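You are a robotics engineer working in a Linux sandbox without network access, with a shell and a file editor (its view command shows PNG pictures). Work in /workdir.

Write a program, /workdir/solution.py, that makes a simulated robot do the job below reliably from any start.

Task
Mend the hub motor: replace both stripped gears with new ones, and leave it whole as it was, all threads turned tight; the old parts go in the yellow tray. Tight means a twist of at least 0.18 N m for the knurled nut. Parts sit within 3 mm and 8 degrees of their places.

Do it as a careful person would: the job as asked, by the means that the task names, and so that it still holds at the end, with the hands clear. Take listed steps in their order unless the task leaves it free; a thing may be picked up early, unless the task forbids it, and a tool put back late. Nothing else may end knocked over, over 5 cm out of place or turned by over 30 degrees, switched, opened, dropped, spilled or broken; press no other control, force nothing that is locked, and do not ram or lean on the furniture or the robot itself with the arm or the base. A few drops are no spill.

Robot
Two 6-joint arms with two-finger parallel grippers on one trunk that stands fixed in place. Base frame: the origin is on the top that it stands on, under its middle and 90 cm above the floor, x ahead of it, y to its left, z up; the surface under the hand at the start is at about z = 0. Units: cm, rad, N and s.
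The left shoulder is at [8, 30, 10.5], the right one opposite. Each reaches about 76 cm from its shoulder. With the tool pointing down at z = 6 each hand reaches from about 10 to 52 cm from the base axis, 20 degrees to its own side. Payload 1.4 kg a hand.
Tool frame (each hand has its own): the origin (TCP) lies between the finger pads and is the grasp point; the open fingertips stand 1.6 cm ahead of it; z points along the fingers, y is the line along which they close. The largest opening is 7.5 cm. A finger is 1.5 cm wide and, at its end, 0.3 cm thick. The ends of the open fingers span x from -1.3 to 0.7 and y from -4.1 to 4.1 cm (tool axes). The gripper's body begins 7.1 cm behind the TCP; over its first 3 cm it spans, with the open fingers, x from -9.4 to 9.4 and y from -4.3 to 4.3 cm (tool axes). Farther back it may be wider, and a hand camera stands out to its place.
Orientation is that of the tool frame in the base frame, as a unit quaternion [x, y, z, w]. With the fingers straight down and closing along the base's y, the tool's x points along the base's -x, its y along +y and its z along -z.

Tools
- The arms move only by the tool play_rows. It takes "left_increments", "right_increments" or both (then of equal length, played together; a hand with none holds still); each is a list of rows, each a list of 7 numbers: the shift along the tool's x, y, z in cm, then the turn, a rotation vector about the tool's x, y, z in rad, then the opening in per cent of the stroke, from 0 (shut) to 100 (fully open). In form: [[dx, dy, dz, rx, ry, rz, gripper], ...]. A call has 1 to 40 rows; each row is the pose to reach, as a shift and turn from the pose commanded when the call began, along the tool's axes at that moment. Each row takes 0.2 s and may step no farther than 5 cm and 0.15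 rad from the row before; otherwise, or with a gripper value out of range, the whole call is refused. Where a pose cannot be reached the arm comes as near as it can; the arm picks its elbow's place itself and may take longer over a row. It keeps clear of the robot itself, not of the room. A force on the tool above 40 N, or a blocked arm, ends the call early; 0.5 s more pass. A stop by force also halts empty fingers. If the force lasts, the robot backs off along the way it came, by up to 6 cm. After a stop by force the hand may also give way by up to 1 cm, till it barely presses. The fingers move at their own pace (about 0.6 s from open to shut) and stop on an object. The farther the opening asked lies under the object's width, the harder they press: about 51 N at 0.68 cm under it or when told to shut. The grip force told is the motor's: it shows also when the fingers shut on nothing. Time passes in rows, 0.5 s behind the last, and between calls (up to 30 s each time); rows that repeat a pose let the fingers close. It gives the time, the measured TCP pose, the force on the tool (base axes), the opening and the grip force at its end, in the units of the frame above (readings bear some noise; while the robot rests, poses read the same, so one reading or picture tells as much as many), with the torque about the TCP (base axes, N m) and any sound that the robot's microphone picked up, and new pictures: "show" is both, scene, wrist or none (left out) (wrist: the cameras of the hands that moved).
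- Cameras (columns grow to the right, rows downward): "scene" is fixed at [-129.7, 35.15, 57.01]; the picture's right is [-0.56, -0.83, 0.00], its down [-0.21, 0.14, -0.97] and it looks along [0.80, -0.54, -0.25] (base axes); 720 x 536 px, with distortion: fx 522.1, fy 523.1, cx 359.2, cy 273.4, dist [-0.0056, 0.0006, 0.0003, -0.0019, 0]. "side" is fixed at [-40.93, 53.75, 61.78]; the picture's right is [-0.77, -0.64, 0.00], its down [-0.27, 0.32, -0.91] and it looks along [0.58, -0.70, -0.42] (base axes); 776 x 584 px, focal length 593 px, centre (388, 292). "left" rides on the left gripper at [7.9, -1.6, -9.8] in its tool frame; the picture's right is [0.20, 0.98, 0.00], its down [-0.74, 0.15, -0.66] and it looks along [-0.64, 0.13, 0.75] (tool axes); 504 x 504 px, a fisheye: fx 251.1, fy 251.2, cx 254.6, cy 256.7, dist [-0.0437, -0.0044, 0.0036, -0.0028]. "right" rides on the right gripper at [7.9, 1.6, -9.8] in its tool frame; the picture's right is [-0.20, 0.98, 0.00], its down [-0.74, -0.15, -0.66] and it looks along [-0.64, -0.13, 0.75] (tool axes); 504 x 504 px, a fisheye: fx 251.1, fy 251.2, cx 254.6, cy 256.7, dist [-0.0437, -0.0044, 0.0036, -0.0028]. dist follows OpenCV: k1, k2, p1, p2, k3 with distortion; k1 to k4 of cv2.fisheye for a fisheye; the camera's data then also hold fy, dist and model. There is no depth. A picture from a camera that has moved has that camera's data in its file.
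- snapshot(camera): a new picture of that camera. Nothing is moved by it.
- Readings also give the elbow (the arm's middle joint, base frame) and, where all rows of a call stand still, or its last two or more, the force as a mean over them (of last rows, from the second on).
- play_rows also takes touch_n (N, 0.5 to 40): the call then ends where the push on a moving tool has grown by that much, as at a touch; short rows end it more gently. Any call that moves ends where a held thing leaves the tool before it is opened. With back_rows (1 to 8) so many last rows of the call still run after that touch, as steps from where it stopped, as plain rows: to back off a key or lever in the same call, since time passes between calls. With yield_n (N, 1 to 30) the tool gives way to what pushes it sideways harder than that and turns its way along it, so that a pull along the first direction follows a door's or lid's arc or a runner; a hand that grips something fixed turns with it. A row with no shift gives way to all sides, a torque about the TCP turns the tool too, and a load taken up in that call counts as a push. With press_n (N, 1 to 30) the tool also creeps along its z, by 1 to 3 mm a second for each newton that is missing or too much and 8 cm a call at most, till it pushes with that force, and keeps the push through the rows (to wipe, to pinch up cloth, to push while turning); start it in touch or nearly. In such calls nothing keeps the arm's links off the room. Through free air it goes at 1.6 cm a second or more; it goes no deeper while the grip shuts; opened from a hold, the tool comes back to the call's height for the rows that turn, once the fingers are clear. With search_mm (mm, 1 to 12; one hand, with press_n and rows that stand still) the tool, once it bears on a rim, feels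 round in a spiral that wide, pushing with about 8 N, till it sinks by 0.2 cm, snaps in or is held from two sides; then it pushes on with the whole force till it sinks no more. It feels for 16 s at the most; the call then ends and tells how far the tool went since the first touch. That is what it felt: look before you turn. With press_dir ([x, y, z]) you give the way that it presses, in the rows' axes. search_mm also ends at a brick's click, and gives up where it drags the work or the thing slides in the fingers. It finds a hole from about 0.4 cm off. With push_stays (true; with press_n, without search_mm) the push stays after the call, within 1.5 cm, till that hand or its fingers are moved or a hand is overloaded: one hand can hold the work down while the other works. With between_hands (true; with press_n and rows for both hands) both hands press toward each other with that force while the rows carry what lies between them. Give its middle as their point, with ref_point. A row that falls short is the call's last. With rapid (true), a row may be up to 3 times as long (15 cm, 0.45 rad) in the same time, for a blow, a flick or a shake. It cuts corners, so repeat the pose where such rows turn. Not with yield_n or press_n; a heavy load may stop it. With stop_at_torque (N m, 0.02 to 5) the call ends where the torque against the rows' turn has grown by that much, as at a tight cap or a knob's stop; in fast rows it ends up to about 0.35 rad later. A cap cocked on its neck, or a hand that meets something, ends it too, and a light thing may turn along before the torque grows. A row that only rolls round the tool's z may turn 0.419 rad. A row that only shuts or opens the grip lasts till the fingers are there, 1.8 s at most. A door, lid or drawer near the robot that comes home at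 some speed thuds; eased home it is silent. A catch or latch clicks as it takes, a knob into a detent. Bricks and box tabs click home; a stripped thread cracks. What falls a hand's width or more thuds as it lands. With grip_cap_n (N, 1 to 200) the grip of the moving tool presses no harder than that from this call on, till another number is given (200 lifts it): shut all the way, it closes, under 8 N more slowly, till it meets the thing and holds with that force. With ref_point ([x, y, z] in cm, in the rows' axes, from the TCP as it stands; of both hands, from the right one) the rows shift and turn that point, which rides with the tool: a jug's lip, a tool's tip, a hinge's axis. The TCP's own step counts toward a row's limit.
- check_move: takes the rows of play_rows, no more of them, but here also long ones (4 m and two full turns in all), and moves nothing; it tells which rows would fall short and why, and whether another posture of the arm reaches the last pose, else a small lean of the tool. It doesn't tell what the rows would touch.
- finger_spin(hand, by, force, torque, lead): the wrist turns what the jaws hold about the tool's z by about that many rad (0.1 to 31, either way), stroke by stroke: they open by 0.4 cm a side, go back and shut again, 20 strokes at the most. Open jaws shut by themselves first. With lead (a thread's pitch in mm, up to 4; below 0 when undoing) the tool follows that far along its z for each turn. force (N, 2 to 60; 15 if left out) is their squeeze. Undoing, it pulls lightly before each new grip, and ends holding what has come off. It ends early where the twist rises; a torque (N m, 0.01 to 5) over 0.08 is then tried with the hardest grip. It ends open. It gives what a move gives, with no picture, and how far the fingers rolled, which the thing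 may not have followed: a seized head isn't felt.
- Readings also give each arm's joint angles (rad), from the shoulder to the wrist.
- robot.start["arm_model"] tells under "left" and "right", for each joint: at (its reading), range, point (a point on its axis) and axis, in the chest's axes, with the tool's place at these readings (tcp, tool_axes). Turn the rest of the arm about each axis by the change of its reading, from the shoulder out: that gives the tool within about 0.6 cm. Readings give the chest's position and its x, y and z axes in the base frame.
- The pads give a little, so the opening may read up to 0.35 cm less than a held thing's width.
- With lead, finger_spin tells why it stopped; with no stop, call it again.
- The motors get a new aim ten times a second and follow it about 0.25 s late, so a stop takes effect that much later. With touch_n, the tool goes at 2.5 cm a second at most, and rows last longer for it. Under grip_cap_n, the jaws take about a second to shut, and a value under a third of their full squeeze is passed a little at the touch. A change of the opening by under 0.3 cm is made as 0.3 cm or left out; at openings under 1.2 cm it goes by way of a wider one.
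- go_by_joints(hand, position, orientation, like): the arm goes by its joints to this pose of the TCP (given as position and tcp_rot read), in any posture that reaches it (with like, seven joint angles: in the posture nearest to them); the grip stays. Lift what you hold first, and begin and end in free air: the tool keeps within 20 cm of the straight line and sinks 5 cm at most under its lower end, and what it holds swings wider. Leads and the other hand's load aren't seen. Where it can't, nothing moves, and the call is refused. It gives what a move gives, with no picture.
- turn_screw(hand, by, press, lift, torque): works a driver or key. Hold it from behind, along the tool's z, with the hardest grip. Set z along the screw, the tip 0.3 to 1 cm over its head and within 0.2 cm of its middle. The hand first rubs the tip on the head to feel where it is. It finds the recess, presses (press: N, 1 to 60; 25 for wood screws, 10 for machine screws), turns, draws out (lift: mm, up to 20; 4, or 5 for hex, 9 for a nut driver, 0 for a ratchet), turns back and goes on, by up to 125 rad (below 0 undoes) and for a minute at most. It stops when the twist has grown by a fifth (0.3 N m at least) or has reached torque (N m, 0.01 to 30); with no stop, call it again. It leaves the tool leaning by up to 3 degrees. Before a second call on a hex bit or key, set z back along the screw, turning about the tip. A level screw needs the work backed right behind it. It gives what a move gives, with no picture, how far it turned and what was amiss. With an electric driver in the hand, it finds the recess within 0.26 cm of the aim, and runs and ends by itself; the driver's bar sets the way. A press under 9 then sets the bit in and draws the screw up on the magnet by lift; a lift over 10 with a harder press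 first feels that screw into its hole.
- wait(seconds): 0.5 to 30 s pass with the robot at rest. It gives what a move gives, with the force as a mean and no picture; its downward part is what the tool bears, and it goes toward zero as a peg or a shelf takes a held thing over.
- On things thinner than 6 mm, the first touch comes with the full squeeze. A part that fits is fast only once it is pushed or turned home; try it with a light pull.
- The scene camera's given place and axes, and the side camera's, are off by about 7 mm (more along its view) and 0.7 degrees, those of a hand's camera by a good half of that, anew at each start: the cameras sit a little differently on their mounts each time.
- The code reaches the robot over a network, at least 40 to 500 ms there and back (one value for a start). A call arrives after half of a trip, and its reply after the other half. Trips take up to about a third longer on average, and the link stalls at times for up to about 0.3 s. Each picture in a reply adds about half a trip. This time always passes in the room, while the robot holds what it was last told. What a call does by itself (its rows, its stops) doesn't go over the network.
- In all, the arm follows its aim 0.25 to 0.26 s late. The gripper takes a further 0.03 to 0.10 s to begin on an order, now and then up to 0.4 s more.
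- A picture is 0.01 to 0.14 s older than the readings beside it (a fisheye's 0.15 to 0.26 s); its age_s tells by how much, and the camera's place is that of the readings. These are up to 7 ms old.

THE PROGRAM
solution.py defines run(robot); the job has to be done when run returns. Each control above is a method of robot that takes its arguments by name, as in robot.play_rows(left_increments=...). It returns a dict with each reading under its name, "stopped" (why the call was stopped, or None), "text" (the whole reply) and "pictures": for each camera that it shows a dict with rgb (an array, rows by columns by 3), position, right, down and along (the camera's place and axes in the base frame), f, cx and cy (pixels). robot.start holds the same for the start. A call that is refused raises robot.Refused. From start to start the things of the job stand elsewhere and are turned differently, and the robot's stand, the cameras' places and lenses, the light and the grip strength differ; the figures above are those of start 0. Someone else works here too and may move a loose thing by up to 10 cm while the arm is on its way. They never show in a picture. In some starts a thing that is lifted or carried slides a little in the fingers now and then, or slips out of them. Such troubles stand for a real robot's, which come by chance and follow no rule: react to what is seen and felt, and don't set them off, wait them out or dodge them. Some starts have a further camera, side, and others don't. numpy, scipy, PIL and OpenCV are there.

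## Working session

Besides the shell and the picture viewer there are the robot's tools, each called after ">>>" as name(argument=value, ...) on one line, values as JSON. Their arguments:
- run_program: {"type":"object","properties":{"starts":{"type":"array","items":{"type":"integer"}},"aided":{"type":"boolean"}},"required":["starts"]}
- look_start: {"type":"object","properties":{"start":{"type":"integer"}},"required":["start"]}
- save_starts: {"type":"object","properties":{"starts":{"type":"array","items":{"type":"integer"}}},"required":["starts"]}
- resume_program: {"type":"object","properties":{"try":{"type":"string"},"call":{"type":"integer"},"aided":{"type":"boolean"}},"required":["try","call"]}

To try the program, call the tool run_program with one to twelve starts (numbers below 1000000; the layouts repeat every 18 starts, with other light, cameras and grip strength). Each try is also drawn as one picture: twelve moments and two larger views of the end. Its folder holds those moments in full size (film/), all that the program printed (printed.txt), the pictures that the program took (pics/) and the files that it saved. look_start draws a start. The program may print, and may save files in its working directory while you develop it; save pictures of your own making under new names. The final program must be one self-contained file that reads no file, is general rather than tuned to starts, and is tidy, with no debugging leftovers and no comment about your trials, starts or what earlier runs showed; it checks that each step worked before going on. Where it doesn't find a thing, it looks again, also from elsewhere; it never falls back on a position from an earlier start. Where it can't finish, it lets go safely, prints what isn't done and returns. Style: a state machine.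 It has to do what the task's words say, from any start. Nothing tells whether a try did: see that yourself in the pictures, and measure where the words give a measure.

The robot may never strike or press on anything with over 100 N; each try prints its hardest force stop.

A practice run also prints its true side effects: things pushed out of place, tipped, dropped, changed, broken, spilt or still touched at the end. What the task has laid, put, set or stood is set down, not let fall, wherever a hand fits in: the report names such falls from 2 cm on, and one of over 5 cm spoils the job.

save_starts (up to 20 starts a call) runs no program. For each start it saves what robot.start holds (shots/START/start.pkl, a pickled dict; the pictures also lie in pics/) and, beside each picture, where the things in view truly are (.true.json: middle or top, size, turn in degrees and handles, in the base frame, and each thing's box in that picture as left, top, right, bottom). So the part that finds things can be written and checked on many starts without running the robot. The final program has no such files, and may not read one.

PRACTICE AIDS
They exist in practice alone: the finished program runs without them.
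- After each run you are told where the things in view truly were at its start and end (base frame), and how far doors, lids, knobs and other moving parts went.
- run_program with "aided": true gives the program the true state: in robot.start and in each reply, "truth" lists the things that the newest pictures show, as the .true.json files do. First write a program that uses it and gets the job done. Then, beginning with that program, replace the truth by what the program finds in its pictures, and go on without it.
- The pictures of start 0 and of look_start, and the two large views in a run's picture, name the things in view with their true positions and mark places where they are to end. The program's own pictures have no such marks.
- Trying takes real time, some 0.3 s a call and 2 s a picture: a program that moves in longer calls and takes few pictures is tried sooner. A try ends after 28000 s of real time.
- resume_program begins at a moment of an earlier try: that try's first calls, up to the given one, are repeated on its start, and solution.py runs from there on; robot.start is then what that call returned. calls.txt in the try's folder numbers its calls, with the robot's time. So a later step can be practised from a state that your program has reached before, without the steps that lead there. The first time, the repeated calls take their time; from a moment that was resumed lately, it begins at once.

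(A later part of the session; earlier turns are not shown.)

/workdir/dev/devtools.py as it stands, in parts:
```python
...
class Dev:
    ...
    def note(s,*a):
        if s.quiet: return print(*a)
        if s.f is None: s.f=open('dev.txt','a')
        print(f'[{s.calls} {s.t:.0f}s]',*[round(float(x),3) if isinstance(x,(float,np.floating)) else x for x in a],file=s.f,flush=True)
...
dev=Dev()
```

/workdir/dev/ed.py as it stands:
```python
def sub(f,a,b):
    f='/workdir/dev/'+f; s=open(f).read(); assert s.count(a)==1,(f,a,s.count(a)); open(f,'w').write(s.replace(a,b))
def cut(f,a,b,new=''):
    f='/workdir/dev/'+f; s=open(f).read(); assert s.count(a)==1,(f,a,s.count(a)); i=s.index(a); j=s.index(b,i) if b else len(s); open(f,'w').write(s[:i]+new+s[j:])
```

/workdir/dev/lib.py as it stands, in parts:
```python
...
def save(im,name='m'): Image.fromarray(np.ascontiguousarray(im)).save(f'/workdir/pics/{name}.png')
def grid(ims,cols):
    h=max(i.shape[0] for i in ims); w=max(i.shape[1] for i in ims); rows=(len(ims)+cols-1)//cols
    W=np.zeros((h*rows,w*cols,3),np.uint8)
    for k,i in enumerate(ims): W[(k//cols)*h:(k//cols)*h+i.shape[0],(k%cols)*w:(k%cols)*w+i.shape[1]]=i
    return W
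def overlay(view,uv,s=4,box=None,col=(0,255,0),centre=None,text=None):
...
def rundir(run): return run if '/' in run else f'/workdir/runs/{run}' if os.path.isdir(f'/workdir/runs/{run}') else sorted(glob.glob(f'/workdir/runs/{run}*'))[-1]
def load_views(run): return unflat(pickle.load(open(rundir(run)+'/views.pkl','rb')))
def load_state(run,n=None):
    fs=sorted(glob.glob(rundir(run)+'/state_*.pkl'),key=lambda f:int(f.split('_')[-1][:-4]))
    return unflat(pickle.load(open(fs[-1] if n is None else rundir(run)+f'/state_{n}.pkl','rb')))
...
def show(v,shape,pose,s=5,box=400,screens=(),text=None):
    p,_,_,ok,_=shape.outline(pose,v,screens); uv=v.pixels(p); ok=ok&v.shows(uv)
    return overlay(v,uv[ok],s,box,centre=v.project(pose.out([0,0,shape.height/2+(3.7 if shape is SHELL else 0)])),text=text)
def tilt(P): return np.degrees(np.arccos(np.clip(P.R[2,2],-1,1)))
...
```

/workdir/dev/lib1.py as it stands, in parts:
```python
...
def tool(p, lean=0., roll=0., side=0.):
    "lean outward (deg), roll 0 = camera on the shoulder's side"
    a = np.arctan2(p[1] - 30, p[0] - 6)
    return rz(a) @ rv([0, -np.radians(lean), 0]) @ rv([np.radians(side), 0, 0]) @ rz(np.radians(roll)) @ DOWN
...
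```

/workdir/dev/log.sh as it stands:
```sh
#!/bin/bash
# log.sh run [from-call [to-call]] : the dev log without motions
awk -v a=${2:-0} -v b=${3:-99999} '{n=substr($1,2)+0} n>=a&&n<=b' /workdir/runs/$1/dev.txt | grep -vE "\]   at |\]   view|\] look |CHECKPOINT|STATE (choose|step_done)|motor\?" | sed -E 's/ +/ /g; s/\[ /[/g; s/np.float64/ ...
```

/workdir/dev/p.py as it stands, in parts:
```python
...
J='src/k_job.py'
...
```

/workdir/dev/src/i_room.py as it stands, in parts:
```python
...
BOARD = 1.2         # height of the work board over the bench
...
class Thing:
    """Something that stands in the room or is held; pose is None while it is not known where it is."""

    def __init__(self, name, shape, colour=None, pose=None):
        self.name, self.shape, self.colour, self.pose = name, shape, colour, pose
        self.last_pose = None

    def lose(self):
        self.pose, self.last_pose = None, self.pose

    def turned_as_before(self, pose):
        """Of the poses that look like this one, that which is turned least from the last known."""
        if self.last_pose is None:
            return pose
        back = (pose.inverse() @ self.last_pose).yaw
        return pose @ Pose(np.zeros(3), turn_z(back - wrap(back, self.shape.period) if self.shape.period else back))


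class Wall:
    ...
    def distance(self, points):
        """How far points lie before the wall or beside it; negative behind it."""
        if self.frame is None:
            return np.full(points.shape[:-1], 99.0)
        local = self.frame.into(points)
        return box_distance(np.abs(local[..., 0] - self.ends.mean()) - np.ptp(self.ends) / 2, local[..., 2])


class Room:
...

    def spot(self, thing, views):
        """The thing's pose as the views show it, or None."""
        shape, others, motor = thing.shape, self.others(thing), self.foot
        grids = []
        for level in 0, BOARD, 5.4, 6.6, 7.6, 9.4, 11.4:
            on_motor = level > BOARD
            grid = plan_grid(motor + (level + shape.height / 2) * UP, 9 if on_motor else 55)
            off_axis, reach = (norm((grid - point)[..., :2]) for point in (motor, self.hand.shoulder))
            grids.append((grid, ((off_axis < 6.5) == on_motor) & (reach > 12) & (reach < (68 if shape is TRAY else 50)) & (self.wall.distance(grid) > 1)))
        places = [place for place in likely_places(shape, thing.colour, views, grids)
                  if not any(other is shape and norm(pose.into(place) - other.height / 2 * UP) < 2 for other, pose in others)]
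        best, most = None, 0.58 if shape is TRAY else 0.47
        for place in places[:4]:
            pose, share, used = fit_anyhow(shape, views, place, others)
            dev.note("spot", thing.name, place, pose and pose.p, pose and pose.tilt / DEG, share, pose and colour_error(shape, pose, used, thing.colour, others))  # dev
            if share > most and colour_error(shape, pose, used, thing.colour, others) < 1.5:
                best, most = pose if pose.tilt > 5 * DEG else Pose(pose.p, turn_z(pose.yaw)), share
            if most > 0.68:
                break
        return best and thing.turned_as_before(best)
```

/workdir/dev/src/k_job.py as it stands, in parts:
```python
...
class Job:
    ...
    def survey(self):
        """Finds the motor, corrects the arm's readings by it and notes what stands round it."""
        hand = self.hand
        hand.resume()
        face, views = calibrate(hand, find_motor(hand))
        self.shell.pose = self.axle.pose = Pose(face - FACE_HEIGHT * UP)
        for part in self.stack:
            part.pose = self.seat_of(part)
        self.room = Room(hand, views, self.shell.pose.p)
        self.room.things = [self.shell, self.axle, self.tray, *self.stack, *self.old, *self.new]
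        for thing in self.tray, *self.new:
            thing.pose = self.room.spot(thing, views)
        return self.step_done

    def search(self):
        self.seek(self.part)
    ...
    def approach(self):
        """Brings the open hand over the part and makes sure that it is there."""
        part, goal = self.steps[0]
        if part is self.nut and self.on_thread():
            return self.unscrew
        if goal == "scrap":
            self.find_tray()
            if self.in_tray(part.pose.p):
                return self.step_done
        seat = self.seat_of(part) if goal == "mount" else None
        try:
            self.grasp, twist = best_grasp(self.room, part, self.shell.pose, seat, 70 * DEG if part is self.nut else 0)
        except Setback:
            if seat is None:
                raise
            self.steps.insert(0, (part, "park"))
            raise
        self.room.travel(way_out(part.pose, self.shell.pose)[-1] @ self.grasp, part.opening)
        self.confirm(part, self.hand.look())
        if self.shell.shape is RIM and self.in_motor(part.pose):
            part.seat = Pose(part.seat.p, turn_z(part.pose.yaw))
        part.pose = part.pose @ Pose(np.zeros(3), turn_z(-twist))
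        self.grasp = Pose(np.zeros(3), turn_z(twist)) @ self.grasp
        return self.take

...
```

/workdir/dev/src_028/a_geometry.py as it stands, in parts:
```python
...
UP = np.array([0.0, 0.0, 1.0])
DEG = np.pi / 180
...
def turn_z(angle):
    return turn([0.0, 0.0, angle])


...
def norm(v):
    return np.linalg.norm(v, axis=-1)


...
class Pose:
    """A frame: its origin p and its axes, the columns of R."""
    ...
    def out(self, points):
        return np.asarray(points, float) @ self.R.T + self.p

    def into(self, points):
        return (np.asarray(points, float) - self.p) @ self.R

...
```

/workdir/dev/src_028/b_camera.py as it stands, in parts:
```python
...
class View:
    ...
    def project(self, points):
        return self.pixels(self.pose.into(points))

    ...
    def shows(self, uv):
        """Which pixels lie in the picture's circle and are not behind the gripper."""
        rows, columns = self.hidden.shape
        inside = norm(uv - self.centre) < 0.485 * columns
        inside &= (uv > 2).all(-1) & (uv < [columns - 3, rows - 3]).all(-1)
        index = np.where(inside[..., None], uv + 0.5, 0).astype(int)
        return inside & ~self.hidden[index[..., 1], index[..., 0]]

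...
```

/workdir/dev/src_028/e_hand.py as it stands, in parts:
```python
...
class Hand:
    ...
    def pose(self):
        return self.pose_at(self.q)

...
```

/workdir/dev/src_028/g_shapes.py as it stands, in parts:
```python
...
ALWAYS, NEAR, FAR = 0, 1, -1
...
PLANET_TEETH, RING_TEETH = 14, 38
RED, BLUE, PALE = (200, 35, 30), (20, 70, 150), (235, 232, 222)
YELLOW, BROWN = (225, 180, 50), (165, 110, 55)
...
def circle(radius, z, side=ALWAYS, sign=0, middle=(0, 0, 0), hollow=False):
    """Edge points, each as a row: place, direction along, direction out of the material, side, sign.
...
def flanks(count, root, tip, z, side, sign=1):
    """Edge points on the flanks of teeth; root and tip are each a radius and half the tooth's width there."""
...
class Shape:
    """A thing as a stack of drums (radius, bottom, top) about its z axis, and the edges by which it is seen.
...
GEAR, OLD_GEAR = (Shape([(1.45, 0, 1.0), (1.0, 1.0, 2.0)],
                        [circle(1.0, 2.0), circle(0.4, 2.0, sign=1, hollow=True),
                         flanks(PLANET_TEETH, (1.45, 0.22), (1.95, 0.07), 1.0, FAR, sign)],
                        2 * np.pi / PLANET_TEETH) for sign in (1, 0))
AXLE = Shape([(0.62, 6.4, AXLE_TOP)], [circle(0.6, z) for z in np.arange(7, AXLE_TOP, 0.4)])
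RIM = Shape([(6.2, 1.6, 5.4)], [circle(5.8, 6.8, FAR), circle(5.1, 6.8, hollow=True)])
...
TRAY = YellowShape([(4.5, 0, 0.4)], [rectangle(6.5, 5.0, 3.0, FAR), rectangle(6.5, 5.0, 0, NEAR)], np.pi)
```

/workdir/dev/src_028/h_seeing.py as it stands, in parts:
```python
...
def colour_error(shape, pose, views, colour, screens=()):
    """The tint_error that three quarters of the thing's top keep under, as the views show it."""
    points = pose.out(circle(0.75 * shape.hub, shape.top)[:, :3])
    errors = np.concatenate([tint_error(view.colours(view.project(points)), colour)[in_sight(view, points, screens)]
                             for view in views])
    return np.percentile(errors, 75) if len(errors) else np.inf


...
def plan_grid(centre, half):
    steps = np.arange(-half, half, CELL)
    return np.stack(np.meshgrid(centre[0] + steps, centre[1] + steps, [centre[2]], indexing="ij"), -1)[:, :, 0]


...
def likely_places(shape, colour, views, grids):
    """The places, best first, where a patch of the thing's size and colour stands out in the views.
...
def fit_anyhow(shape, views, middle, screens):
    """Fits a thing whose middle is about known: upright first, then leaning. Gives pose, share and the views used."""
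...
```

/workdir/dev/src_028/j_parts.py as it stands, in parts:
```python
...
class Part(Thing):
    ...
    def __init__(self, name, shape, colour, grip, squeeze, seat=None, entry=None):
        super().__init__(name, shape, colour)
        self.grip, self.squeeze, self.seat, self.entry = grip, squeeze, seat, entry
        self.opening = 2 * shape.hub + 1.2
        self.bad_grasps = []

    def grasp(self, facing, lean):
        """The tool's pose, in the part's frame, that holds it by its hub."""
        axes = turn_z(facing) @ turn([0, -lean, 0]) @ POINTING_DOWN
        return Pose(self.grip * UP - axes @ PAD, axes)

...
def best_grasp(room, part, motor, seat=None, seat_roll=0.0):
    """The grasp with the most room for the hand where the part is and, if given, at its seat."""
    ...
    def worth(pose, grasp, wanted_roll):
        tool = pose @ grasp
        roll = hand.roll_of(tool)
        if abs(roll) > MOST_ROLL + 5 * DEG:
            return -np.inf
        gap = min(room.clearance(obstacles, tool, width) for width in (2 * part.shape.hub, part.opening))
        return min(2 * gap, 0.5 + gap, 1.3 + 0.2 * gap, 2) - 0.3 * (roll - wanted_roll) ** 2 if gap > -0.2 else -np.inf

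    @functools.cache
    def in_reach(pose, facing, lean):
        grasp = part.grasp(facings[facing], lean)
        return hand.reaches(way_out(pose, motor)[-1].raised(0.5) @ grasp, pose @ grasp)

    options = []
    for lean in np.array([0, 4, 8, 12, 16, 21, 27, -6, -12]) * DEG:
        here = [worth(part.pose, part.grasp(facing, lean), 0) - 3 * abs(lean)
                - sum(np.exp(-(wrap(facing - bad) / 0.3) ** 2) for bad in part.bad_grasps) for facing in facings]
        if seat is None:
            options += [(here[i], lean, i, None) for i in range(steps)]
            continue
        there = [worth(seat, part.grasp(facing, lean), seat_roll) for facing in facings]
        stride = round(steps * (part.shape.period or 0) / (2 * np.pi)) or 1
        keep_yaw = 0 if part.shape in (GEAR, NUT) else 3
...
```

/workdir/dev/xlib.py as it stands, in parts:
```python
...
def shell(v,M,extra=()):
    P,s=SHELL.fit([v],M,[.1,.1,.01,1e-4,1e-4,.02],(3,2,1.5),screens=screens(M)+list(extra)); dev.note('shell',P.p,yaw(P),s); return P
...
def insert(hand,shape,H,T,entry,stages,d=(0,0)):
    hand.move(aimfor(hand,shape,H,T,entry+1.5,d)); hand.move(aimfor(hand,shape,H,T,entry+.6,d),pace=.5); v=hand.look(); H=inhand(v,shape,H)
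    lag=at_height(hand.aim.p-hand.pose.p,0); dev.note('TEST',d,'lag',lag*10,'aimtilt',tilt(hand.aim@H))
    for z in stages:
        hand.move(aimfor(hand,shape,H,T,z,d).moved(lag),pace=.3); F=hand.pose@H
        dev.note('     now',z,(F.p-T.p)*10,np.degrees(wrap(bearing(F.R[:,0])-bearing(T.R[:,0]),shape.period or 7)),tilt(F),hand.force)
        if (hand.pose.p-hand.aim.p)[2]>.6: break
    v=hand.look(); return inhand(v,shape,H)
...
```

```bash
cd /workdir/dev; cat lib.py devtools.py full.py ed.py; cat src/b_camera.py | sed -n 1,120p
```

```text
import glob,pickle,time,os
_here='/workdir/dev/src/'
for _f in sorted(glob.glob(_here+'*.py')): exec(compile(open(_f).read(),_f,'exec'))
np.set_printoptions(suppress=True,precision=3,linewidth=200)
from PIL import Image
def save(im,name='m'): Image.fromarray(np.ascontiguousarray(im)).save(f'/workdir/pics/{name}.png')
def grid(ims,cols):
    h=max(i.shape[0] for i in ims); w=max(i.shape[1] for i in ims); rows=(len(ims)+cols-1)//cols
    W=np.zeros((h*rows,w*cols,3),np.uint8)
    for k,i in enumerate(ims): W[(k//cols)*h:(k//cols)*h+i.shape[0],(k%cols)*w:(k%cols)*w+i.shape[1]]=i
    return W
def overlay(view,uv,s=4,box=None,col=(0,255,0),centre=None,text=None):
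    uv=np.asarray(uv).reshape(-1,2)
    im=cv2.resize(view.rgb,None,fx=s,fy=s,interpolation=cv2.INTER_CUBIC)
    for u in (uv+.5)*s-.5: cv2.circle(im,(int(round(u[0])),int(round(u[1]))),1,col,-1)
    if box:
        c=(uv.min(0)+uv.max(0))/2*s if centre is None else np.array(centre)*s
        im=cv2.getRectSubPix(im,(box,box),(float(c[0]),float(c[1])))
    im=np.ascontiguousarray(im[::-1,::-1])
    if text: cv2.putText(im,str(text),(4,16),0,.5,(255,255,0),1)
    return im
exec(compile(open('/workdir/dev/devtools.py').read(),'devtools','exec')); dev.quiet=True
def rundir(run): return run if '/' in run else f'/workdir/runs/{run}' if os.path.isdir(f'/workdir/runs/{run}') else sorted(glob.glob(f'/workdir/runs/{run}*'))[-1]
def load_views(run): return unflat(pickle.load(open(rundir(run)+'/views.pkl','rb')))
def load_state(run,n=None):
    fs=sorted(glob.glob(rundir(run)+'/state_*.pkl'),key=lambda f:int(f.split('_')[-1][:-4]))
    return unflat(pickle.load(open(fs[-1] if n is None else rundir(run)+f'/state_{n}.pkl','rb')))
def rect(v,c,half,step,R=np.eye(3)):
    g=np.arange(half,-half,-step); X,Y=np.meshgrid(g,g,indexing='ij'); G=np.stack([X,Y,0*X],-1)@R.T+c
    return v.colours(v.project(G)).clip(0,255).astype(np.uint8)
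def circle_fit(V,c,r,z,arc=None,reach=(3,2,2,1.5),sign=0,n=48,sp=(.1,.1,.2,.15)):
    a=np.arange(n)*2*np.pi/n
    def ol(x,v):
        cc=np.array([c[0]+x[0],c[1]+x[1],z+x[2]]); h=heading(a); ok=np.ones(n,bool)
        near=h@unit(at_height(v.pose.p-cc,0))
        if arc=='near': ok=near>.2
        if arc=='far': ok=near<-.0
        return v.pose.into(cc+h*(r+x[3])),heading(a+np.pi/2)@v.pose.R,h@v.pose.R,ok,np.full(n,sign)
    x,s,k=fit_outline(V,ol,sp,reach)
    return np.array([c[0]+x[0],c[1]+x[1],z+x[2],r+x[3]]),s
def show(v,shape,pose,s=5,box=400,screens=(),text=None):
    p,_,_,ok,_=shape.outline(pose,v,screens); uv=v.pixels(p); ok=ok&v.shows(uv)
    return overlay(v,uv[ok],s,box,centre=v.project(pose.out([0,0,shape.height/2+(3.7 if shape is SHELL else 0)])),text=text)
def tilt(P): return np.degrees(np.arccos(np.clip(P.R[2,2],-1,1)))
def yaw(P): return np.degrees(bearing(P.R[:,0]))
import pickle, os, copy, time
np.set_printoptions(suppress=True, precision=2, linewidth=220)
class Dev:
    def __init__(s): s.calls=0; s.f=None; s.views=[]; s.t=0; s.truth=None; s.quiet=False; s.keep={}
    def note(s,*a):
        if s.quiet: return print(*a)
        if s.f is None: s.f=open('dev.txt','a')
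        print(f'[{s.calls} {s.t:.0f}s]',*[round(float(x),3) if isinstance(x,(float,np.floating)) else x for x in a],file=s.f,flush=True)
    def motion(s,h,r):
        e=h.aim.way_to(h.pose)
        extra={k:v for k,v in r.items() if not k.startswith(('left_','right_','chest','left joints','right joints')) and k not in ('stopped','text','time_s','pictures','truth')}
        s.note('  at',h.pose.p,'lag',e[:3]*10,np.degrees(e[3:]).round(1),'F',h.force,'Tz',h.torque[2],'w',h.width,h.squeeze,'dq',((h.order-h.q)*1000).round(1),'q',h.q.round(4).tolist(),h.stopped or '',extra or '')
    def view(s,v):
        v.number=len(s.views); v.call=s.calls; v.truth=s.truth; s.views.append(v); s.note('  view',v.number)
    def pack(s,o):
        return pickle.dumps(o)
    def dump(s):
        with open('views.pkl','wb') as f: pickle.dump([flat(v) for v in s.views],f)
        with open('keep.pkl','wb') as f: pickle.dump(flat(s.keep),f)
    def checkpoint(s,job,name=''):
        with open(f'state_{s.calls}.pkl','wb') as f: pickle.dump(flat(job),f)
        s.note('CHECKPOINT',s.calls,name)
    def state(s,job,state):
        s.note('STATE',state.__name__,job.part.name if job.part else '', job.steps[0][1] if job.steps else '')
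        if state.__name__=='choose' and job.room: s.checkpoint(job)
    def restore(s,path,robot):
        s.calls=int(path.split('_')[-1][:-4]); return unflat(pickle.load(open(path,'rb')),robot)
def flat(o,memo=None):
    memo={} if memo is None else memo
    if isinstance(o,Recorder): return {'__robot':1}
    if isinstance(o,Shape): return {'__shape':next(k for k,v in globals().items() if v is o and k.isupper())}
    if isinstance(o,(Thing,Hand)):
        if id(o) not in memo: memo[id(o)]={'__class':type(o).__name__}; memo[id(o)]['d']=flat(o.__dict__,memo)
        return memo[id(o)]
    if isinstance(o,dict): return {k:flat(v,memo) for k,v in o.items()}
    if isinstance(o,(list,tuple)): return type(o)(flat(v,memo) for v in o)
    if callable(o) and hasattr(o,'__self__'): return {'__method':o.__name__}
    if type(o).__name__ in globals() and hasattr(o,'__dict__'): return {'__class':type(o).__name__,'d':flat(o.__dict__,memo)}
    return o
def unflat(o,robot=None,memo=None):
    memo={} if memo is None else memo
    if isinstance(o,dict):
        if '__robot' in o: return robot
        if '__shape' in o: return globals()[o['__shape']]
        if id(o) in memo: return memo[id(o)]
        if '__class' in o:
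            x=memo[id(o)]=object.__new__(globals()[o['__class']]); x.__dict__.update(unflat(o['d'],robot,memo)); return x
        return {k:unflat(v,robot,memo) for k,v in o.items()}
    if isinstance(o,(list,tuple)): return type(o)(unflat(v,robot,memo) for v in o)
    return o
class Recorder:
    def __init__(s,robot): s._r=robot; s.start=robot.start; s.Refused=robot.Refused
    def __getattr__(s,name):
        f=getattr(s._r,name)
        def call(**k):
            r=f(**k); dev.calls+=1; dev.t=r.get('time_s',dev.t)
            if r.get('truth'): dev.truth=r['truth']
            return r
        return call
def truth_of(name,truth=None):
    t=truth or dev.truth or []
    if isinstance(t,dict): t=t.get('things',[])
    return [{k:v for k,v in x.items() if k not in('box','name')} for x in t if name in x['name']]
dev=Dev()
import traceback
RESUME=None
def run(robot):
    robot=Recorder(robot)
    try:
        job=dev.restore(RESUME,robot) if RESUME else Job(robot)
        job.run()
    except Exception:
        dev.note('CRASH',traceback.format_exc()); print(traceback.format_exc()[-600:])
    finally:
        dev.dump()
def sub(f,a,b):
    f='/workdir/dev/'+f; s=open(f).read(); assert s.count(a)==1,(f,a,s.count(a)); open(f,'w').write(s.replace(a,b))
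def cut(f,a,b,new=''):
    f='/workdir/dev/'+f; s=open(f).read(); assert s.count(a)==1,(f,a,s.count(a)); i=s.index(a); j=s.index(b,i) if b else len(s); open(f,'w').write(s[:i]+new+s[j:])


# ---------------------------------------------------------------- pictures

class View:
    """A picture of the hand's fisheye camera, with the camera's pose."""

    def __init__(self, picture):
        self.rgb = np.asarray(picture["rgb"], np.uint8)
        self.focal = np.array([picture["f"], picture.get("fy", picture["f"])])
        self.centre = np.array([picture["cx"], picture["cy"]])
        self.bend = np.array(picture["dist"][:4], float)
        axes = np.stack([picture["right"], picture["down"], picture["along"]], 1)
        self.told = Pose(picture["position"], orthonormal(axes))
        self.pose = self.told
        self.hidden = np.zeros(self.rgb.shape[:2], bool)

    def _stretch(self, angle):
        s, k = angle * angle, self.bend
        return 1 + s * (k[0] + s * (k[1] + s * (k[2] + s * k[3])))

    def pixels(self, local):
        """Where points, given in the camera's frame, show."""
        off = np.hypot(local[..., 0], local[..., 1]) + 1e-12
        angle = np.minimum(np.arctan2(off, local[..., 2]), 1.4)
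        return local[..., :2] * (angle * self._stretch(angle) / off)[..., None] * self.focal + self.centre

    def project(self, points):
        return self.pixels(self.pose.into(points))

    def slopes(self, local):
        """Derivatives of pixels() by the points."""
        return np.stack([self.pixels(local + d) - self.pixels(local - d) for d in np.eye(3) * 1e-3], -1) / 2e-3

    def local_rays(self, uv):
        flat = (np.asarray(uv, float) - self.centre) / self.focal
        angle = off = norm(flat)
        for _ in range(10):
            angle = off / self._stretch(np.minimum(angle, 1.4))
        return np.concatenate([unit(flat) * np.sin(angle)[..., None], np.cos(angle)[..., None]], -1)

    def rays(self, uv):
        return self.local_rays(uv) @ self.pose.R.T

    def on_level(self, uv, z):
        """Where the rays through these pixels meet the level z."""
        rays = self.rays(uv)
        return self.pose.p + rays * ((z - self.pose.p[2]) / np.minimum(rays[..., 2], -1e-3))[..., None]

    def shows(self, uv):
        """Which pixels lie in the picture's circle and are not behind the gripper."""
        rows, columns = self.hidden.shape
        inside = norm(uv - self.centre) < 0.485 * columns
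        inside &= (uv > 2).all(-1) & (uv < [columns - 3, rows - 3]).all(-1)
        index = np.where(inside[..., None], uv + 0.5, 0).astype(int)
        return inside & ~self.hidden[index[..., 1], index[..., 0]]

    def colours(self, uv, image=None):
        image = self.rgb.astype(np.float32) if image is None else image
        grid = np.asarray(uv, np.float32)
        flat = grid.reshape(-1, 2)
        spare = -len(flat) % 512
        rows = np.concatenate([flat, np.zeros((spare, 2), np.float32)]).reshape(-1, 512, 2)
        taken = cv2.remap(image, rows[..., 0], rows[..., 1], cv2.INTER_CUBIC)
        return taken.reshape(len(flat) + spare, -1)[:len(flat)].reshape(grid.shape[:-1] + image.shape[2:])


def find_edges(image, view, uv, normals, reach, sign):
    """The offset, along each normal, of the best edge near it. sign 1: the image falls along the normal."""
    offsets = np.arange(-reach - 2, reach + 2.01, 0.5)
    profile = view.colours(uv[:, None] + offsets[:, None] * normals[:, None], image)
    slope = 2 * gaussian_filter1d(profile.reshape(len(uv), len(offsets), -1), 1.2, axis=1, order=1)
    strength = norm(slope) * (slope.sum(2) * sign[:, None] <= 0)
    nearness = np.exp(-0.5 * (offsets / (reach + 0.5)) ** 2)
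    best = (strength * nearness)[:, 3:-3].argmax(1) + 3
    before, peak, after = (strength[np.arange(len(uv)), best + k] for k in (-1, 0, 1))
    found = (peak >= before) & (peak >= after) & (peak > 5)
    return offsets[best] + 0.25 * (before - after) / np.minimum(before - 2 * peak + after, -1e-6), found


def fit_outline(views, outline, spread, reaches, images=None, noise=0.5):
    """Fits the parameters of an outline to the edges in the views.

    outline(parameters, view) gives, in the camera's frame, points and the directions along and out of the
    outline at them, then which of them count and each edge's sign. spread is the parameters' prior, round zero.
    Returns the parameters, the share of the points that lie on an edge, and their number.
    """
    spread = np.asarray(spread, float)
    images = images or [view.rgb.astype(np.float32) for view in views]
    x = np.zeros(len(spread))
    for reach in reaches:
        seen, counted = [], 0
        for view, image in zip(views, images):
            points, along, outward, counts, sign = outline(x * spread, view)
            uv = view.pixels(points)
            tangents = unit(view.pixels(points + 0.01 * along) - uv)
            normals = tangents[:, ::-1] * [1, -1]
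            normals *= np.where(((view.pixels(points + 0.01 * outward) - uv) * normals).sum(1) < 0, -1, 1)[:, None]
            counts = counts & view.shows(uv)
            offset, found = find_edges(image, view, uv, normals, reach, sign)
            found &= counts
            counted += counts.sum()
            seen.append((view, found, (uv + normals * offset[:, None])[found], normals[found]))

        def residuals(x):
            return np.concatenate([((view.pixels(outline(x * spread, view)[0][found]) - uv) * normals).sum(1)
                                   for view, found, uv, normals in seen]) / noise

        x = gauss_newton(residuals, x, 3, max(0.6, reach / 4) / noise)
    on_edge = int((np.abs(residuals(x)) * noise < 0.9).sum())
    return x * spread, on_edge / max(counted, 1), on_edge
```

```bash
cd /workdir/dev; ./log.sh 027_start2 | grep -n -B8 -A10 "held thing left" | cut -c1-200 | head -70; cat > y2.py <<'E'
from lib import *
ims=[]
for run,c,lo,hi in (('029_start100',(39.2,-10.5,2.2),247,270),('029_start101',(35.3,-10.2,2.2),250,270),('029_start106',(28.6,18.3,2.6),290,315)):
    V=load_views(run); J=load_state(run); off=J.shell.pose.p-np.array([31.8,6.3,0]); print(off)
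    n=0
    for v in V:
        if lo<=v.call<=hi:
            uv=v.project(np.array(c)+off)
            if v.shows(uv[None])[0] and n<5:
                ims.append(overlay(v,uv[None],5,260,text=f'{run[-3:]} {v.call}')); n+=1
    while len(ims)%5: ims.append(np.zeros((260,260,3),np.uint8))
save(grid(ims,5))
E
python y2.py
```

```text
178-[311 593s] motor motor [0.16 0.34 -0. ] -89.751 0.675
179-[311 593s] seat retainer [-0.09 0.95 -0.2 ] 0.303 0.636
180-[311 593s] STATE approach cover mount
181-[311 593s] grasp cover 3.021 lean 8.0 rolls -0.517 -0.91
182-[311 593s] travel 0 5 0.357 [(1.6197575462625087), (3.453531717629113)]
183-[313 600s] confirm cover [0.05 0.02 0. ] 96.719 0.702 0.234
184-[313 600s] STATE take cover mount
185-[315 602s] confirm cover [0.11 -0.3 0. ] 96.719 0.643 0.235
186:[320 612s] SETBACK the arm stopped short (stopped in row 11 (left hand): the held thing left the tool; the commanded pose is now the measured one)
187-[320 612s] STATE recover cover mount
188-[323 616s] STATE search cover mount
189-[323 616s] travel 0 0 5.513 [(7.26043706302486), (9.1)]
190-[325 619s] travel 0 0 7.1 [(9.12279712206185), (9.100000000000001)]
191-[327 620s] travel 0 0 7.037 [(9.026263054793219), (9.100000000000001)]
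192-[329 622s] spot cover [23.03 50.42 2.5 ] [22.3 50.31 0.83] 0.793 0.614 0.227
193-[329 622s] spot cover [-7.72 54.92 2.5 ] None None 0 None
194-[329 622s] spot cover [23.53 37.17 3.7 ] [23.76 37.43 2.27] 5.332 0.262 0.442
195-[329 622s] spot cover [46.53 42.92 2.5 ] None None 0 None
196-[329 622s] STATE approach cover mount
197-[329 622s] grasp cover 2.603 lean 8.0 rolls -43.947 51.624
198-[329 622s] travel 0 0 1.513 [(9.085940145488681), (3.513439873600157)]
199-[331 632s] confirm cover [-0.22 0.16 -0. ] -0.187 0.704 0.2
200-[331 632s] STATE take cover mount
201-[333 634s] confirm cover [0.66 -0.6 -0. ] -0.187 0.566 0.191
202-[339 643s] hold cover [-0.9 -0.55 0.28 0.09 -0.15 -0. ] 0.82 pad [0.03 -0. 3.18]
203-[339 643s] STATE mount cover mount
204-[339 643s] travel 21 0 0.2 [(3.4346267284367586), (1.0999999997010392)]
205:[340 647s] SETBACK the arm stopped short (stopped in row 6 (left hand): the held thing left the tool; the commanded pose is now the measured one)
206-[340 647s] STATE recover cover mount
207-[343 650s] STATE search cover mount
208-[343 650s] travel 0 0 5.969 [(9.44915734266382), (9.100000000000001)]
209-[345 653s] travel 0 0 7.022 [(9.002370881046398), (9.100000000000001)]
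210-[347 655s] travel 0 0 7.055 [(9.050075293513219), (9.099999999999998)]
211-[349 657s] spot cover [23.28 50.92 2.5 ] [22.6 50.64 0.91] 0.495 0.63 0.23
212-[349 657s] spot cover [-7.22 55.17 2.5 ] None None 0 None
213-[349 657s] spot cover [23.53 37.42 3.7 ] [23.83 36.66 2.35] 30.769 0.27 0.447
214-[349 657s] spot cover [46.53 41.17 2.5 ] [45.23 41.26 2.17] 9.187 0.333 0.449
215-[349 657s] STATE approach cover mount
[-0.5  -0.38  1.22]
[0.15 0.11 0.44]
[-0.65 -0.45  0.24]
```

View /workdir/pics/m.png

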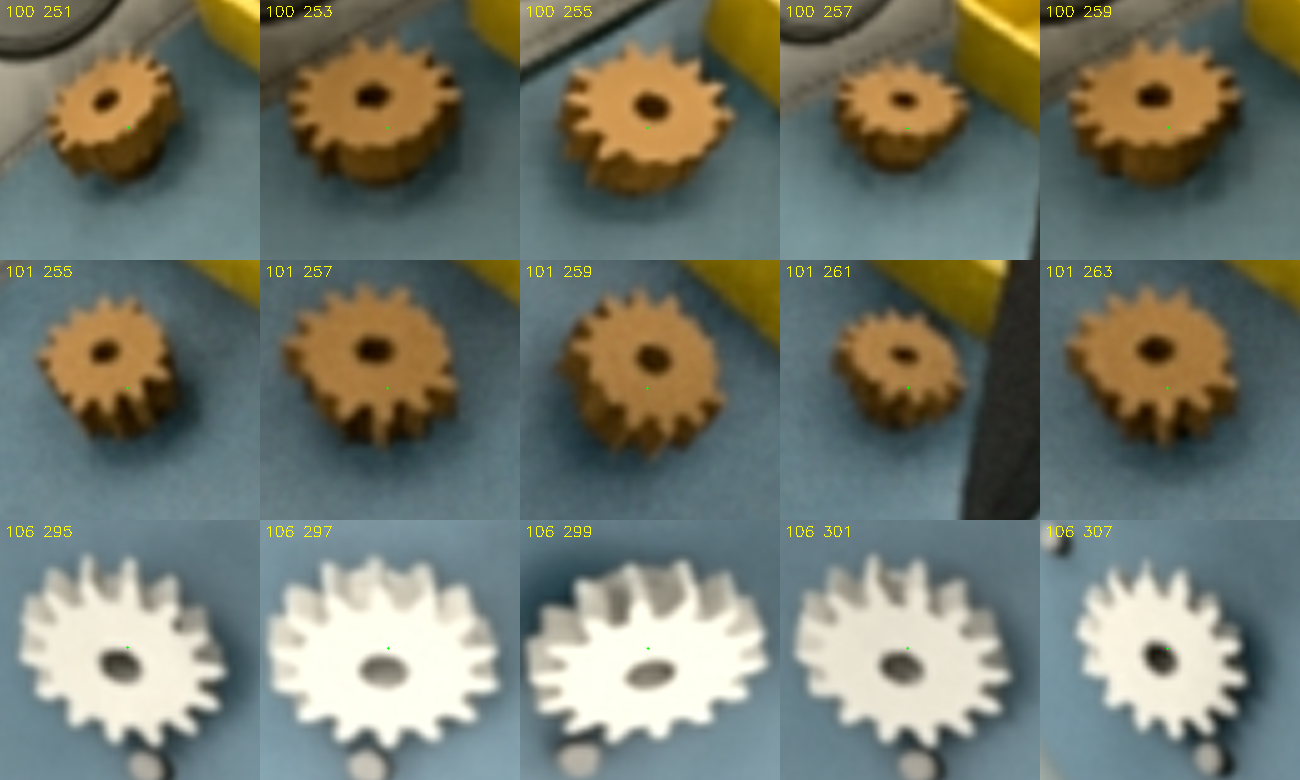

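```bash
cd /workdir/dev; cp -r src src_029; cat > p.py <<'E'
from ed import *
sub('src/g_shapes.py',"""AXLE = Shape(""","""UPTURNED_GEAR = Shape([(1.0, 0, 1.0), (1.85, 1.0, 2.0)],
                      [circle(0.4, 2.0, sign=1, hollow=True), flanks(PLANET_TEETH, (1.45, 0.22), (1.95, 0.07), 2.0, FAR, 0)],
                      GEAR.period)
AXLE = Shape(""")
E
python p.py; cat > y2.py <<'E'
from lib import *
ims=[]
for run,c,lo,hi,col in (('029_start100',(39.2,-10.5,2.2),250,255,BROWN),('029_start100',(39.2,-10.5,2.2),256,261,BROWN),('029_start101',(35.3,-10.2,2.2),254,259,BROWN),('029_start101',(35.3,-10.2,2.2),260,265,BROWN),('029_start106',(28.6,18.3,2.6),294,299,PALE),('029_start106',(28.6,18.3,2.6),300,305,PALE),('029_start100',(36.6,-19.7,2.6),250,255,BROWN),('029_start101',(25.9,22,2.2),294,299,PALE)):
    V=[v for v in load_views(run) if lo<=v.call<=hi]; J=load_state(run); off=J.shell.pose.p-np.array([31.8,6.3,0])
    for sh in OLD_GEAR,UPTURNED_GEAR:
        pose,share,used=fit_anyhow(sh,V,np.array(c)+off+[.3,-.2,0],[])
        print(run,lo,len(used),pose and (pose.out([0,0,1])-off-c,round(tilt(pose))),round(share,2),pose and colour_error(sh,pose,used,col))
        if pose: ims.append(show(used[0],sh,pose,5,240,text=f'{share:.2f} {tilt(pose):.0f}'))
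save(grid(ims,6))
E
python y2.py
```

```text
029_start100 250 3 (array([-0.06,  0.03,  0.22]), 24) 0.4 0.1973846885169352
029_start100 250 3 (array([ 0.06,  0.25, -0.08]), 6) 0.61 0.5240281083565518
029_start100 256 3 (array([ 0.09, -0.17,  0.33]), 26) 0.43 0.2561273355291667
029_start100 256 3 (array([ 0.2 ,  0.12, -0.08]), 4) 0.75 0.27608236545526305
029_start101 254 3 (array([-0.2 , -0.19,  0.07]), 46) 0.28 0.3984165398596853
029_start101 254 3 (array([ 0.31,  0.  , -0.08]), 5) 0.57 0.4728962920432932
029_start101 260 3 (array([ 0.42, -0.27,  0.28]), 32) 0.38 0.3089642692655589
029_start101 260 3 (array([0.39, 0.15, 0.02]), 7) 0.69 0.4502378407446806
029_start106 294 3 (array([0.16, 0.17, 0.87]), 40) 0.3 0.15343942644335198
029_start106 294 3 (array([ 0.16,  0.08, -0.  ]), 46) 0.92 0.10468499501289195
029_start106 300 1 None 0 None
029_start106 300 1 None 0 None
029_start100 250 3 (array([ 0.35,  0.17, -0.12]), 4) 0.6 0.3147552956575011
029_start100 250 3 (array([0.29, 0.18, 0.  ]), 3) 0.38 1.3504121255290462
029_start101 294 0 None 0 None
029_start101 294 0 None 0 None
```

View /workdir/pics/m.png

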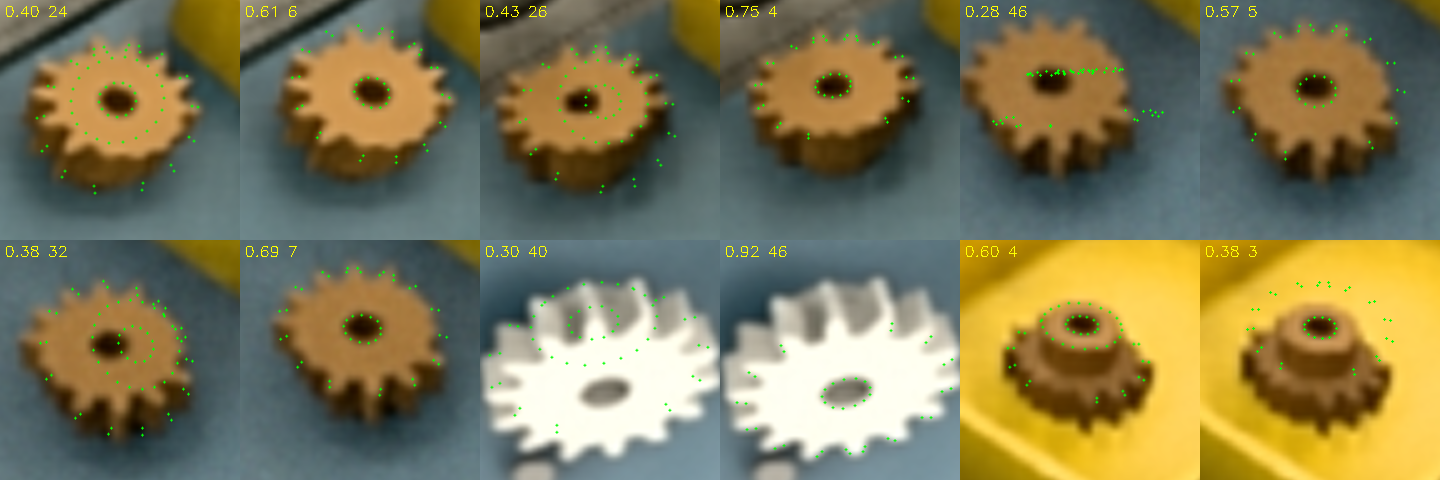

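```bash
cd /workdir/dev; cat > p.py <<'E'
from ed import *
sub('src/i_room.py','''    """Something that stands in the room or is held; pose is None while it is not known where it is."""

    def __init__(self, name, shape, colour=None, pose=None):
        self.name, self.shape, self.colour, self.pose = name, shape, colour, pose
        self.last_pose = None
''','''    """Something that stands in the room or is held; pose is None while it is not known where it is.

    looks holds the shapes that it is sought by, one for each way up that it can be used.
    """

    def __init__(self, name, shape, colour=None, pose=None):
        self.name, self.shape, self.colour, self.pose = name, shape, colour, pose
        self.looks = [shape, UPTURNED_GEAR] if shape is OLD_GEAR else [shape]
        self.last_pose = None
''')
cut('src/i_room.py','    def spot(self, thing, views):',None,'''    def spot(self, thing, views):
        """Gives the thing the pose that the views show; tells whether they show it."""
        others, motor, half = self.others(thing), self.foot, thing.shape.height / 2 * UP
        grids = []
        for level in 0, BOARD, 5.4, 6.6, 7.6, 9.4, 11.4:
            on_motor = level > BOARD
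            grid = plan_grid(motor + level * UP + half, 9 if on_motor else 55)
            off_axis, reach = (norm((grid - point)[..., :2]) for point in (motor, self.hand.shoulder))
            within = (reach > 12) & (reach < (68 if thing.shape in (TRAY, OLD_GEAR, UPTURNED_GEAR) else 50))
            grids.append((grid, ((off_axis < 6.5) == on_motor) & within & (self.wall.distance(grid) > 1)))
        places = [place for place in likely_places(thing.shape, thing.colour, views, grids)
                  if not any(shape in thing.looks and norm(pose.into(place) - half) < 2 for shape, pose in others)]
        most = 0.58 if thing.shape is TRAY else 0.47
        for place in places[:4]:
            for shape in thing.looks:
                pose, share, used = fit_anyhow(shape, views, place, others)
                dev.note("spot", thing.name, place, pose and pose.p, pose and pose.tilt / DEG, share, pose and colour_error(shape, pose, used, thing.colour, others))  # dev
                if not pose or pose.out(shape.skin)[:, 2].min() < self.bench - 0.7:
                    continue
                if share - 0.15 * pose.tilt > most and colour_error(shape, pose, used, thing.colour, others) < 1.5:
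                    thing.shape, most = shape, share - 0.15 * pose.tilt
                    thing.pose = thing.turned_as_before(pose if pose.tilt > 5 * DEG else Pose(pose.p, turn_z(pose.yaw)))
            if most > 0.68:
                break
        return thing.pose is not None
''')
sub('src/k_job.py',"            thing.pose = self.room.spot(thing, views)\n        return self.step_done","            self.room.spot(thing, views)\n        return self.step_done")
sub('src/k_job.py',"""            thing.pose = self.room.spot(thing, views)
            if thing.pose:
                return
""","""            if self.room.spot(thing, views):
                return
""")
sub('src/k_job.py',"""            if seat is None:
                raise
            self.steps.insert(0, (part, "park"))
            raise
""","""            if seat is None:
                part.lose()
            else:
                self.steps.insert(0, (part, "park"))
            raise
""")
sub('src/j_parts.py',"""        self.opening = 2 * shape.hub + 1.2
        self.bad_grasps = []
""","""        self.bad_grasps = []

    @property
    def opening(self):
        return 2 * self.shape.hub + 1.2
""")
sub('src/j_parts.py',"[0, 4, 8, 12, 16, 21, 27, -6, -12]","[0, 4, 8, 12, 16, 21, 27, 34, 42, -6, -12]")
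sub('src/j_parts.py',"""        return min(2 * gap, 0.5 + gap, 1.3 + 0.2 * gap, 2) - 0.3 * (roll - wanted_roll) ** 2 if gap > -0.2 else -np.inf
""","""        awkward = 0.3 * (roll - wanted_roll) ** 2 + 8 * tool.R[2, 1] ** 2
        return min(2 * gap, 0.5 + gap, 1.3 + 0.2 * gap, 2) - awkward if gap > -0.2 else -np.inf
""")
E
python p.py; grep -n "looks" src/*.py | head -20; grep -h "spot" /workdir/runs/02[789]_*/dev.txt | grep -v None | awk '{print}' | sed -E 's/ +/ /g' | python -c "
import sys,re
for l in sys.stdin:
    m=re.match(r'.*spot (.*?) \[(.*?)\] \[(.*?)\] (\S+) (\S+) (\S+)',l)
    t,s,c=map(float,m.groups()[3:])
    if s>0.44 and c<1.5 and (s<0.66 or t>8): print(m.group(1),m.group(3),t,s,c)
" | sort | uniq | head -70
```

```text
src/a_geometry.py:15:    """A step did not work; the state machine looks again and decides anew."""
src/g_shapes.py:61:    period is the turn after which it looks the same (None: any turn); skin holds points all over its outside.
src/i_room.py:33:    looks holds the shapes that it is sought by, one for each way up that it can be used.
src/i_room.py:38:        self.looks = [shape, UPTURNED_GEAR] if shape is OLD_GEAR else [shape]
src/i_room.py:179:                  if not any(shape in thing.looks and norm(pose.into(place) - half) < 2 for shape, pose in others)]
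src/i_room.py:182:            for shape in thing.looks:
cover 22.3 50.31 0.83 0.793 0.614 0.227
cover 22.6 50.64 0.91 0.495 0.63 0.23
cover 24.28 47.41 1.31 5.16 0.655 0.268
cover 24.34 47.66 1.26 4.835 0.545 0.28
cover 24.36 47.66 1.29 5.19 0.634 0.301
cover 24.39 47.54 1.29 5.311 0.63 0.297
cover 24.44 47.51 1.19 5.441 0.646 0.284
cover 24.47 47.64 1.26 5.191 0.627 0.277
cover 34.24 45.77 0.25 0.172 0.525 0.107
new gear 20.01 9.23 1.82 36.276 0.877 0.189
new gear 26.75 16.17 1.5  0.811 0.652 0.225
new gear 27.17 25.79 1.09 1.324 0.532 0.191
new gear 28.09 17.91 2.88 47.111 0.463 0.146
new gear 33.4 42.33 1.56 44.671 0.577 0.136
new gear 37.1 16.59 1.7  1.212 0.623 0.153
new gear 37.28 16.45 1.66 1.072 0.64 0.188
new gear 57.69 42.67 0.24 44.49 0.495 0.392
nut 61.26 53.84 1.51 29.055 0.637 1.137
retainer 31.11 25.66 1.03 12.129 0.749 1.282
retainer 32.24 5.64 7.5  0.392 0.519 0.442
retainer 32.24 5.64 7.53 0.56 0.556 0.47
retainer 32.24 5.65 7.51 0.081 0.589 0.44
retainer 32.25 5.65 7.52 0.505 0.553 0.504
retainer 32.26 5.66 7.43 1.437 0.533 0.559
retainer 32.27 5.65 7.42 1.531 0.508 0.581
retainer 32.27 5.65 7.43 1.274 0.541 0.559
retainer 33.86 19.09 2.62 18.873 0.716 0.562
retainer 34.9 24.46 1.52 17.204 0.764 1.15
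retainer 55.99 51.53 2.06 42.415 0.476 1.091
stripped gear 30.72 5.21 6.58 44.336 0.459 0.874
stripped gear 30.9 5.87 6.22 38.642 0.481 0.68
stripped gear 31.06 5.38 5.83 46.436 0.458 1.058
stripped gear 31.09 6.08 6.32 37.256 0.446 0.983
stripped gear 34.65 7.3 5.67 2.838 0.654 0.622
stripped gear 39.09 36.41 -1.2  35.909 0.533 0.668
stripped gear 39.24 43.33 0.05 56.781 0.675 0.724
stripped gear 39.44 35.95 -1.02 44.962 0.453 0.937
stripped gear 39.68 41.97 -0.73 56.11 0.45 0.801
stripped gear 41.43 39.21 0.17 52.589 0.548 0.757
stripped gear 42.13 39.95 -0.86 22.986 0.625 1.019
stripped gear 54.78 58.62 1.91 40.962 0.636 0.831
yellow tray  35.87 -22.08 1.83 0.001 0.578 0.747
yellow tray  37.85 -20.76 -0.16 0.0 0.446 0.676
yellow tray 58.15 53.22 0.69 0.0 0.564 0.797
yellow tray 58.28 53.97 0.82 0.0 0.543 0.756
yellow tray 58.64 53.26 -0.03 0.0 0.503 0.722
yellow tray 58.79 52.92 0.48 0.0 0.531 0.799
yellow tray 59.11 52.53 -0.94 0.0 0.47 0.712
yellow tray 60.38 51.87 0.14 0.0 0.552 0.748
```

```bash
cd /workdir/dev; cat > p.py <<'E'
from ed import *
sub('src/i_room.py',"""            within = (reach > 12) & (reach < (68 if thing.shape in (TRAY, OLD_GEAR, UPTURNED_GEAR) else 50))
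            grids.append((grid, ((off_axis < 6.5) == on_motor) & within & (self.wall.distance(grid) > 1)))
""","""            within = reach < (68 if thing.shape is TRAY else 50)
            if thing.last_pose:
                within |= norm((grid - thing.last_pose.p)[..., :2]) < 14
            grids.append((grid, ((off_axis < 6.5) == on_motor) & within & (reach > 12) & (self.wall.distance(grid) > 1)))
""")
E
python p.py; cat > y3.py <<'E'
from lib import *
import time
for run,n,lo,hi in (('029_start100',None,250,255),('029_start101',None,254,259)):
    fs=sorted(int(f.split('_')[-1][:-4]) for f in glob.glob(rundir(run)+'/state_*.pkl')); n=max(f for f in fs if f<=lo); print(fs,n)
    J=load_state(run,n); V=[v for v in load_views(run) if lo<=v.call<=hi]
    for t in J.room.things: t.looks=[t.shape,UPTURNED_GEAR] if t.shape is OLD_GEAR else [t.shape]
    part=J.steps[0][0]; print(part.name,part.pose,part.last_pose.p)
    t=time.time(); print(J.room.spot(part,V),part.shape is UPTURNED_GEAR,part.pose and part.pose.p,time.time()-t)
    if part.pose:
        g,_=best_grasp(J.room,part,J.shell.pose); print(time.time()-t)
E
python y3.py
```

```text
[28, 104, 108, 128, 138, 148, 158, 169, 179, 188, 198, 209, 213, 223, 235, 246, 249, 269, 271, 272, 273, 283, 298, 308, 323, 333, 351, 361, 378, 390, 396, 406, 421, 431, 444, 518, 521] 249
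stripped gear None [ 35.25 -18.15  15.41]
spot stripped gear [ 39.64 -11.13   3.42] [ 39.09 -10.93   2.76] 42.7922835195225 0.368 0.6592174847886556
spot stripped gear [ 39.64 -11.13   3.42] [ 38.7  -10.8    2.46] 5.718923164924146 0.5826771653543307 0.4123561513605764
spot stripped gear [ 39.64 -22.13   2.22] None None 0 None
spot stripped gear [ 39.64 -22.13   2.22] None None 0 None
spot stripped gear [ 45.14 -17.63   3.42] [ 44.3  -17.73   2.23] 47.65895111347967 0.41818181818181815 1.072005406196881
spot stripped gear [ 45.14 -17.63   3.42] [ 43.33 -17.88   3.93] 55.33124461589741 0.0 1.0594382992473934
spot stripped gear [ 42.14 -15.13   3.42] [ 41.18 -14.85   3.19] 37.9762115279068 0.35294117647058826 1.1221659772773471
spot stripped gear [ 42.14 -15.13   3.42] [ 41.24 -13.46   3.83] 43.38150383013831 0.34146341463414637 1.0867209792974593
True True [ 38.7  -10.8    2.46] 31.170229196548462
grasp stripped gear 0.012577373033260342 lean 16.0 rolls -17.212755006008194 None
31.90001630783081
[28, 104, 108, 114, 124, 134, 144, 154, 164, 173, 183, 186, 192, 202, 206, 212, 222, 233, 237, 247, 253, 265, 269, 289, 293, 313, 314, 315, 316, 326, 330, 336, 346, 357, 367, 389, 399, 417, 427, 445, 455, 472, 482, 497, 501, 507, 517, 534, 628, 631] 253
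stripped gear None [ 34.87 -14.47  11.81]
spot stripped gear [ 36.53 -10.59   2.64] [35.9  -9.72  2.3 ] 40.69345034394964 0.32926829268292684 0.5648172467764351
spot stripped gear [ 36.53 -10.59   2.64] [ 35.97 -10.15   1.51] 7.702511753729657 0.5267175572519084 0.48690992296171826
spot stripped gear [ 40.03 -24.09   1.44] None None 0 None
spot stripped gear [ 40.03 -24.09   1.44] None None 0 None
spot stripped gear [ 37.28 -24.84   1.44] None None 0 None
spot stripped gear [ 37.28 -24.84   1.44] None None 0 None
spot stripped gear [ 40.03 -20.59   1.44] None None 0 None
spot stripped gear [ 40.03 -20.59   1.44] None None 0 None
True True [ 35.97 -10.15   1.51] 12.007482290267944
grasp stripped gear 0.8556824023221155 lean 12.0 rolls 20.91388127805091 None
12.831226825714111
```

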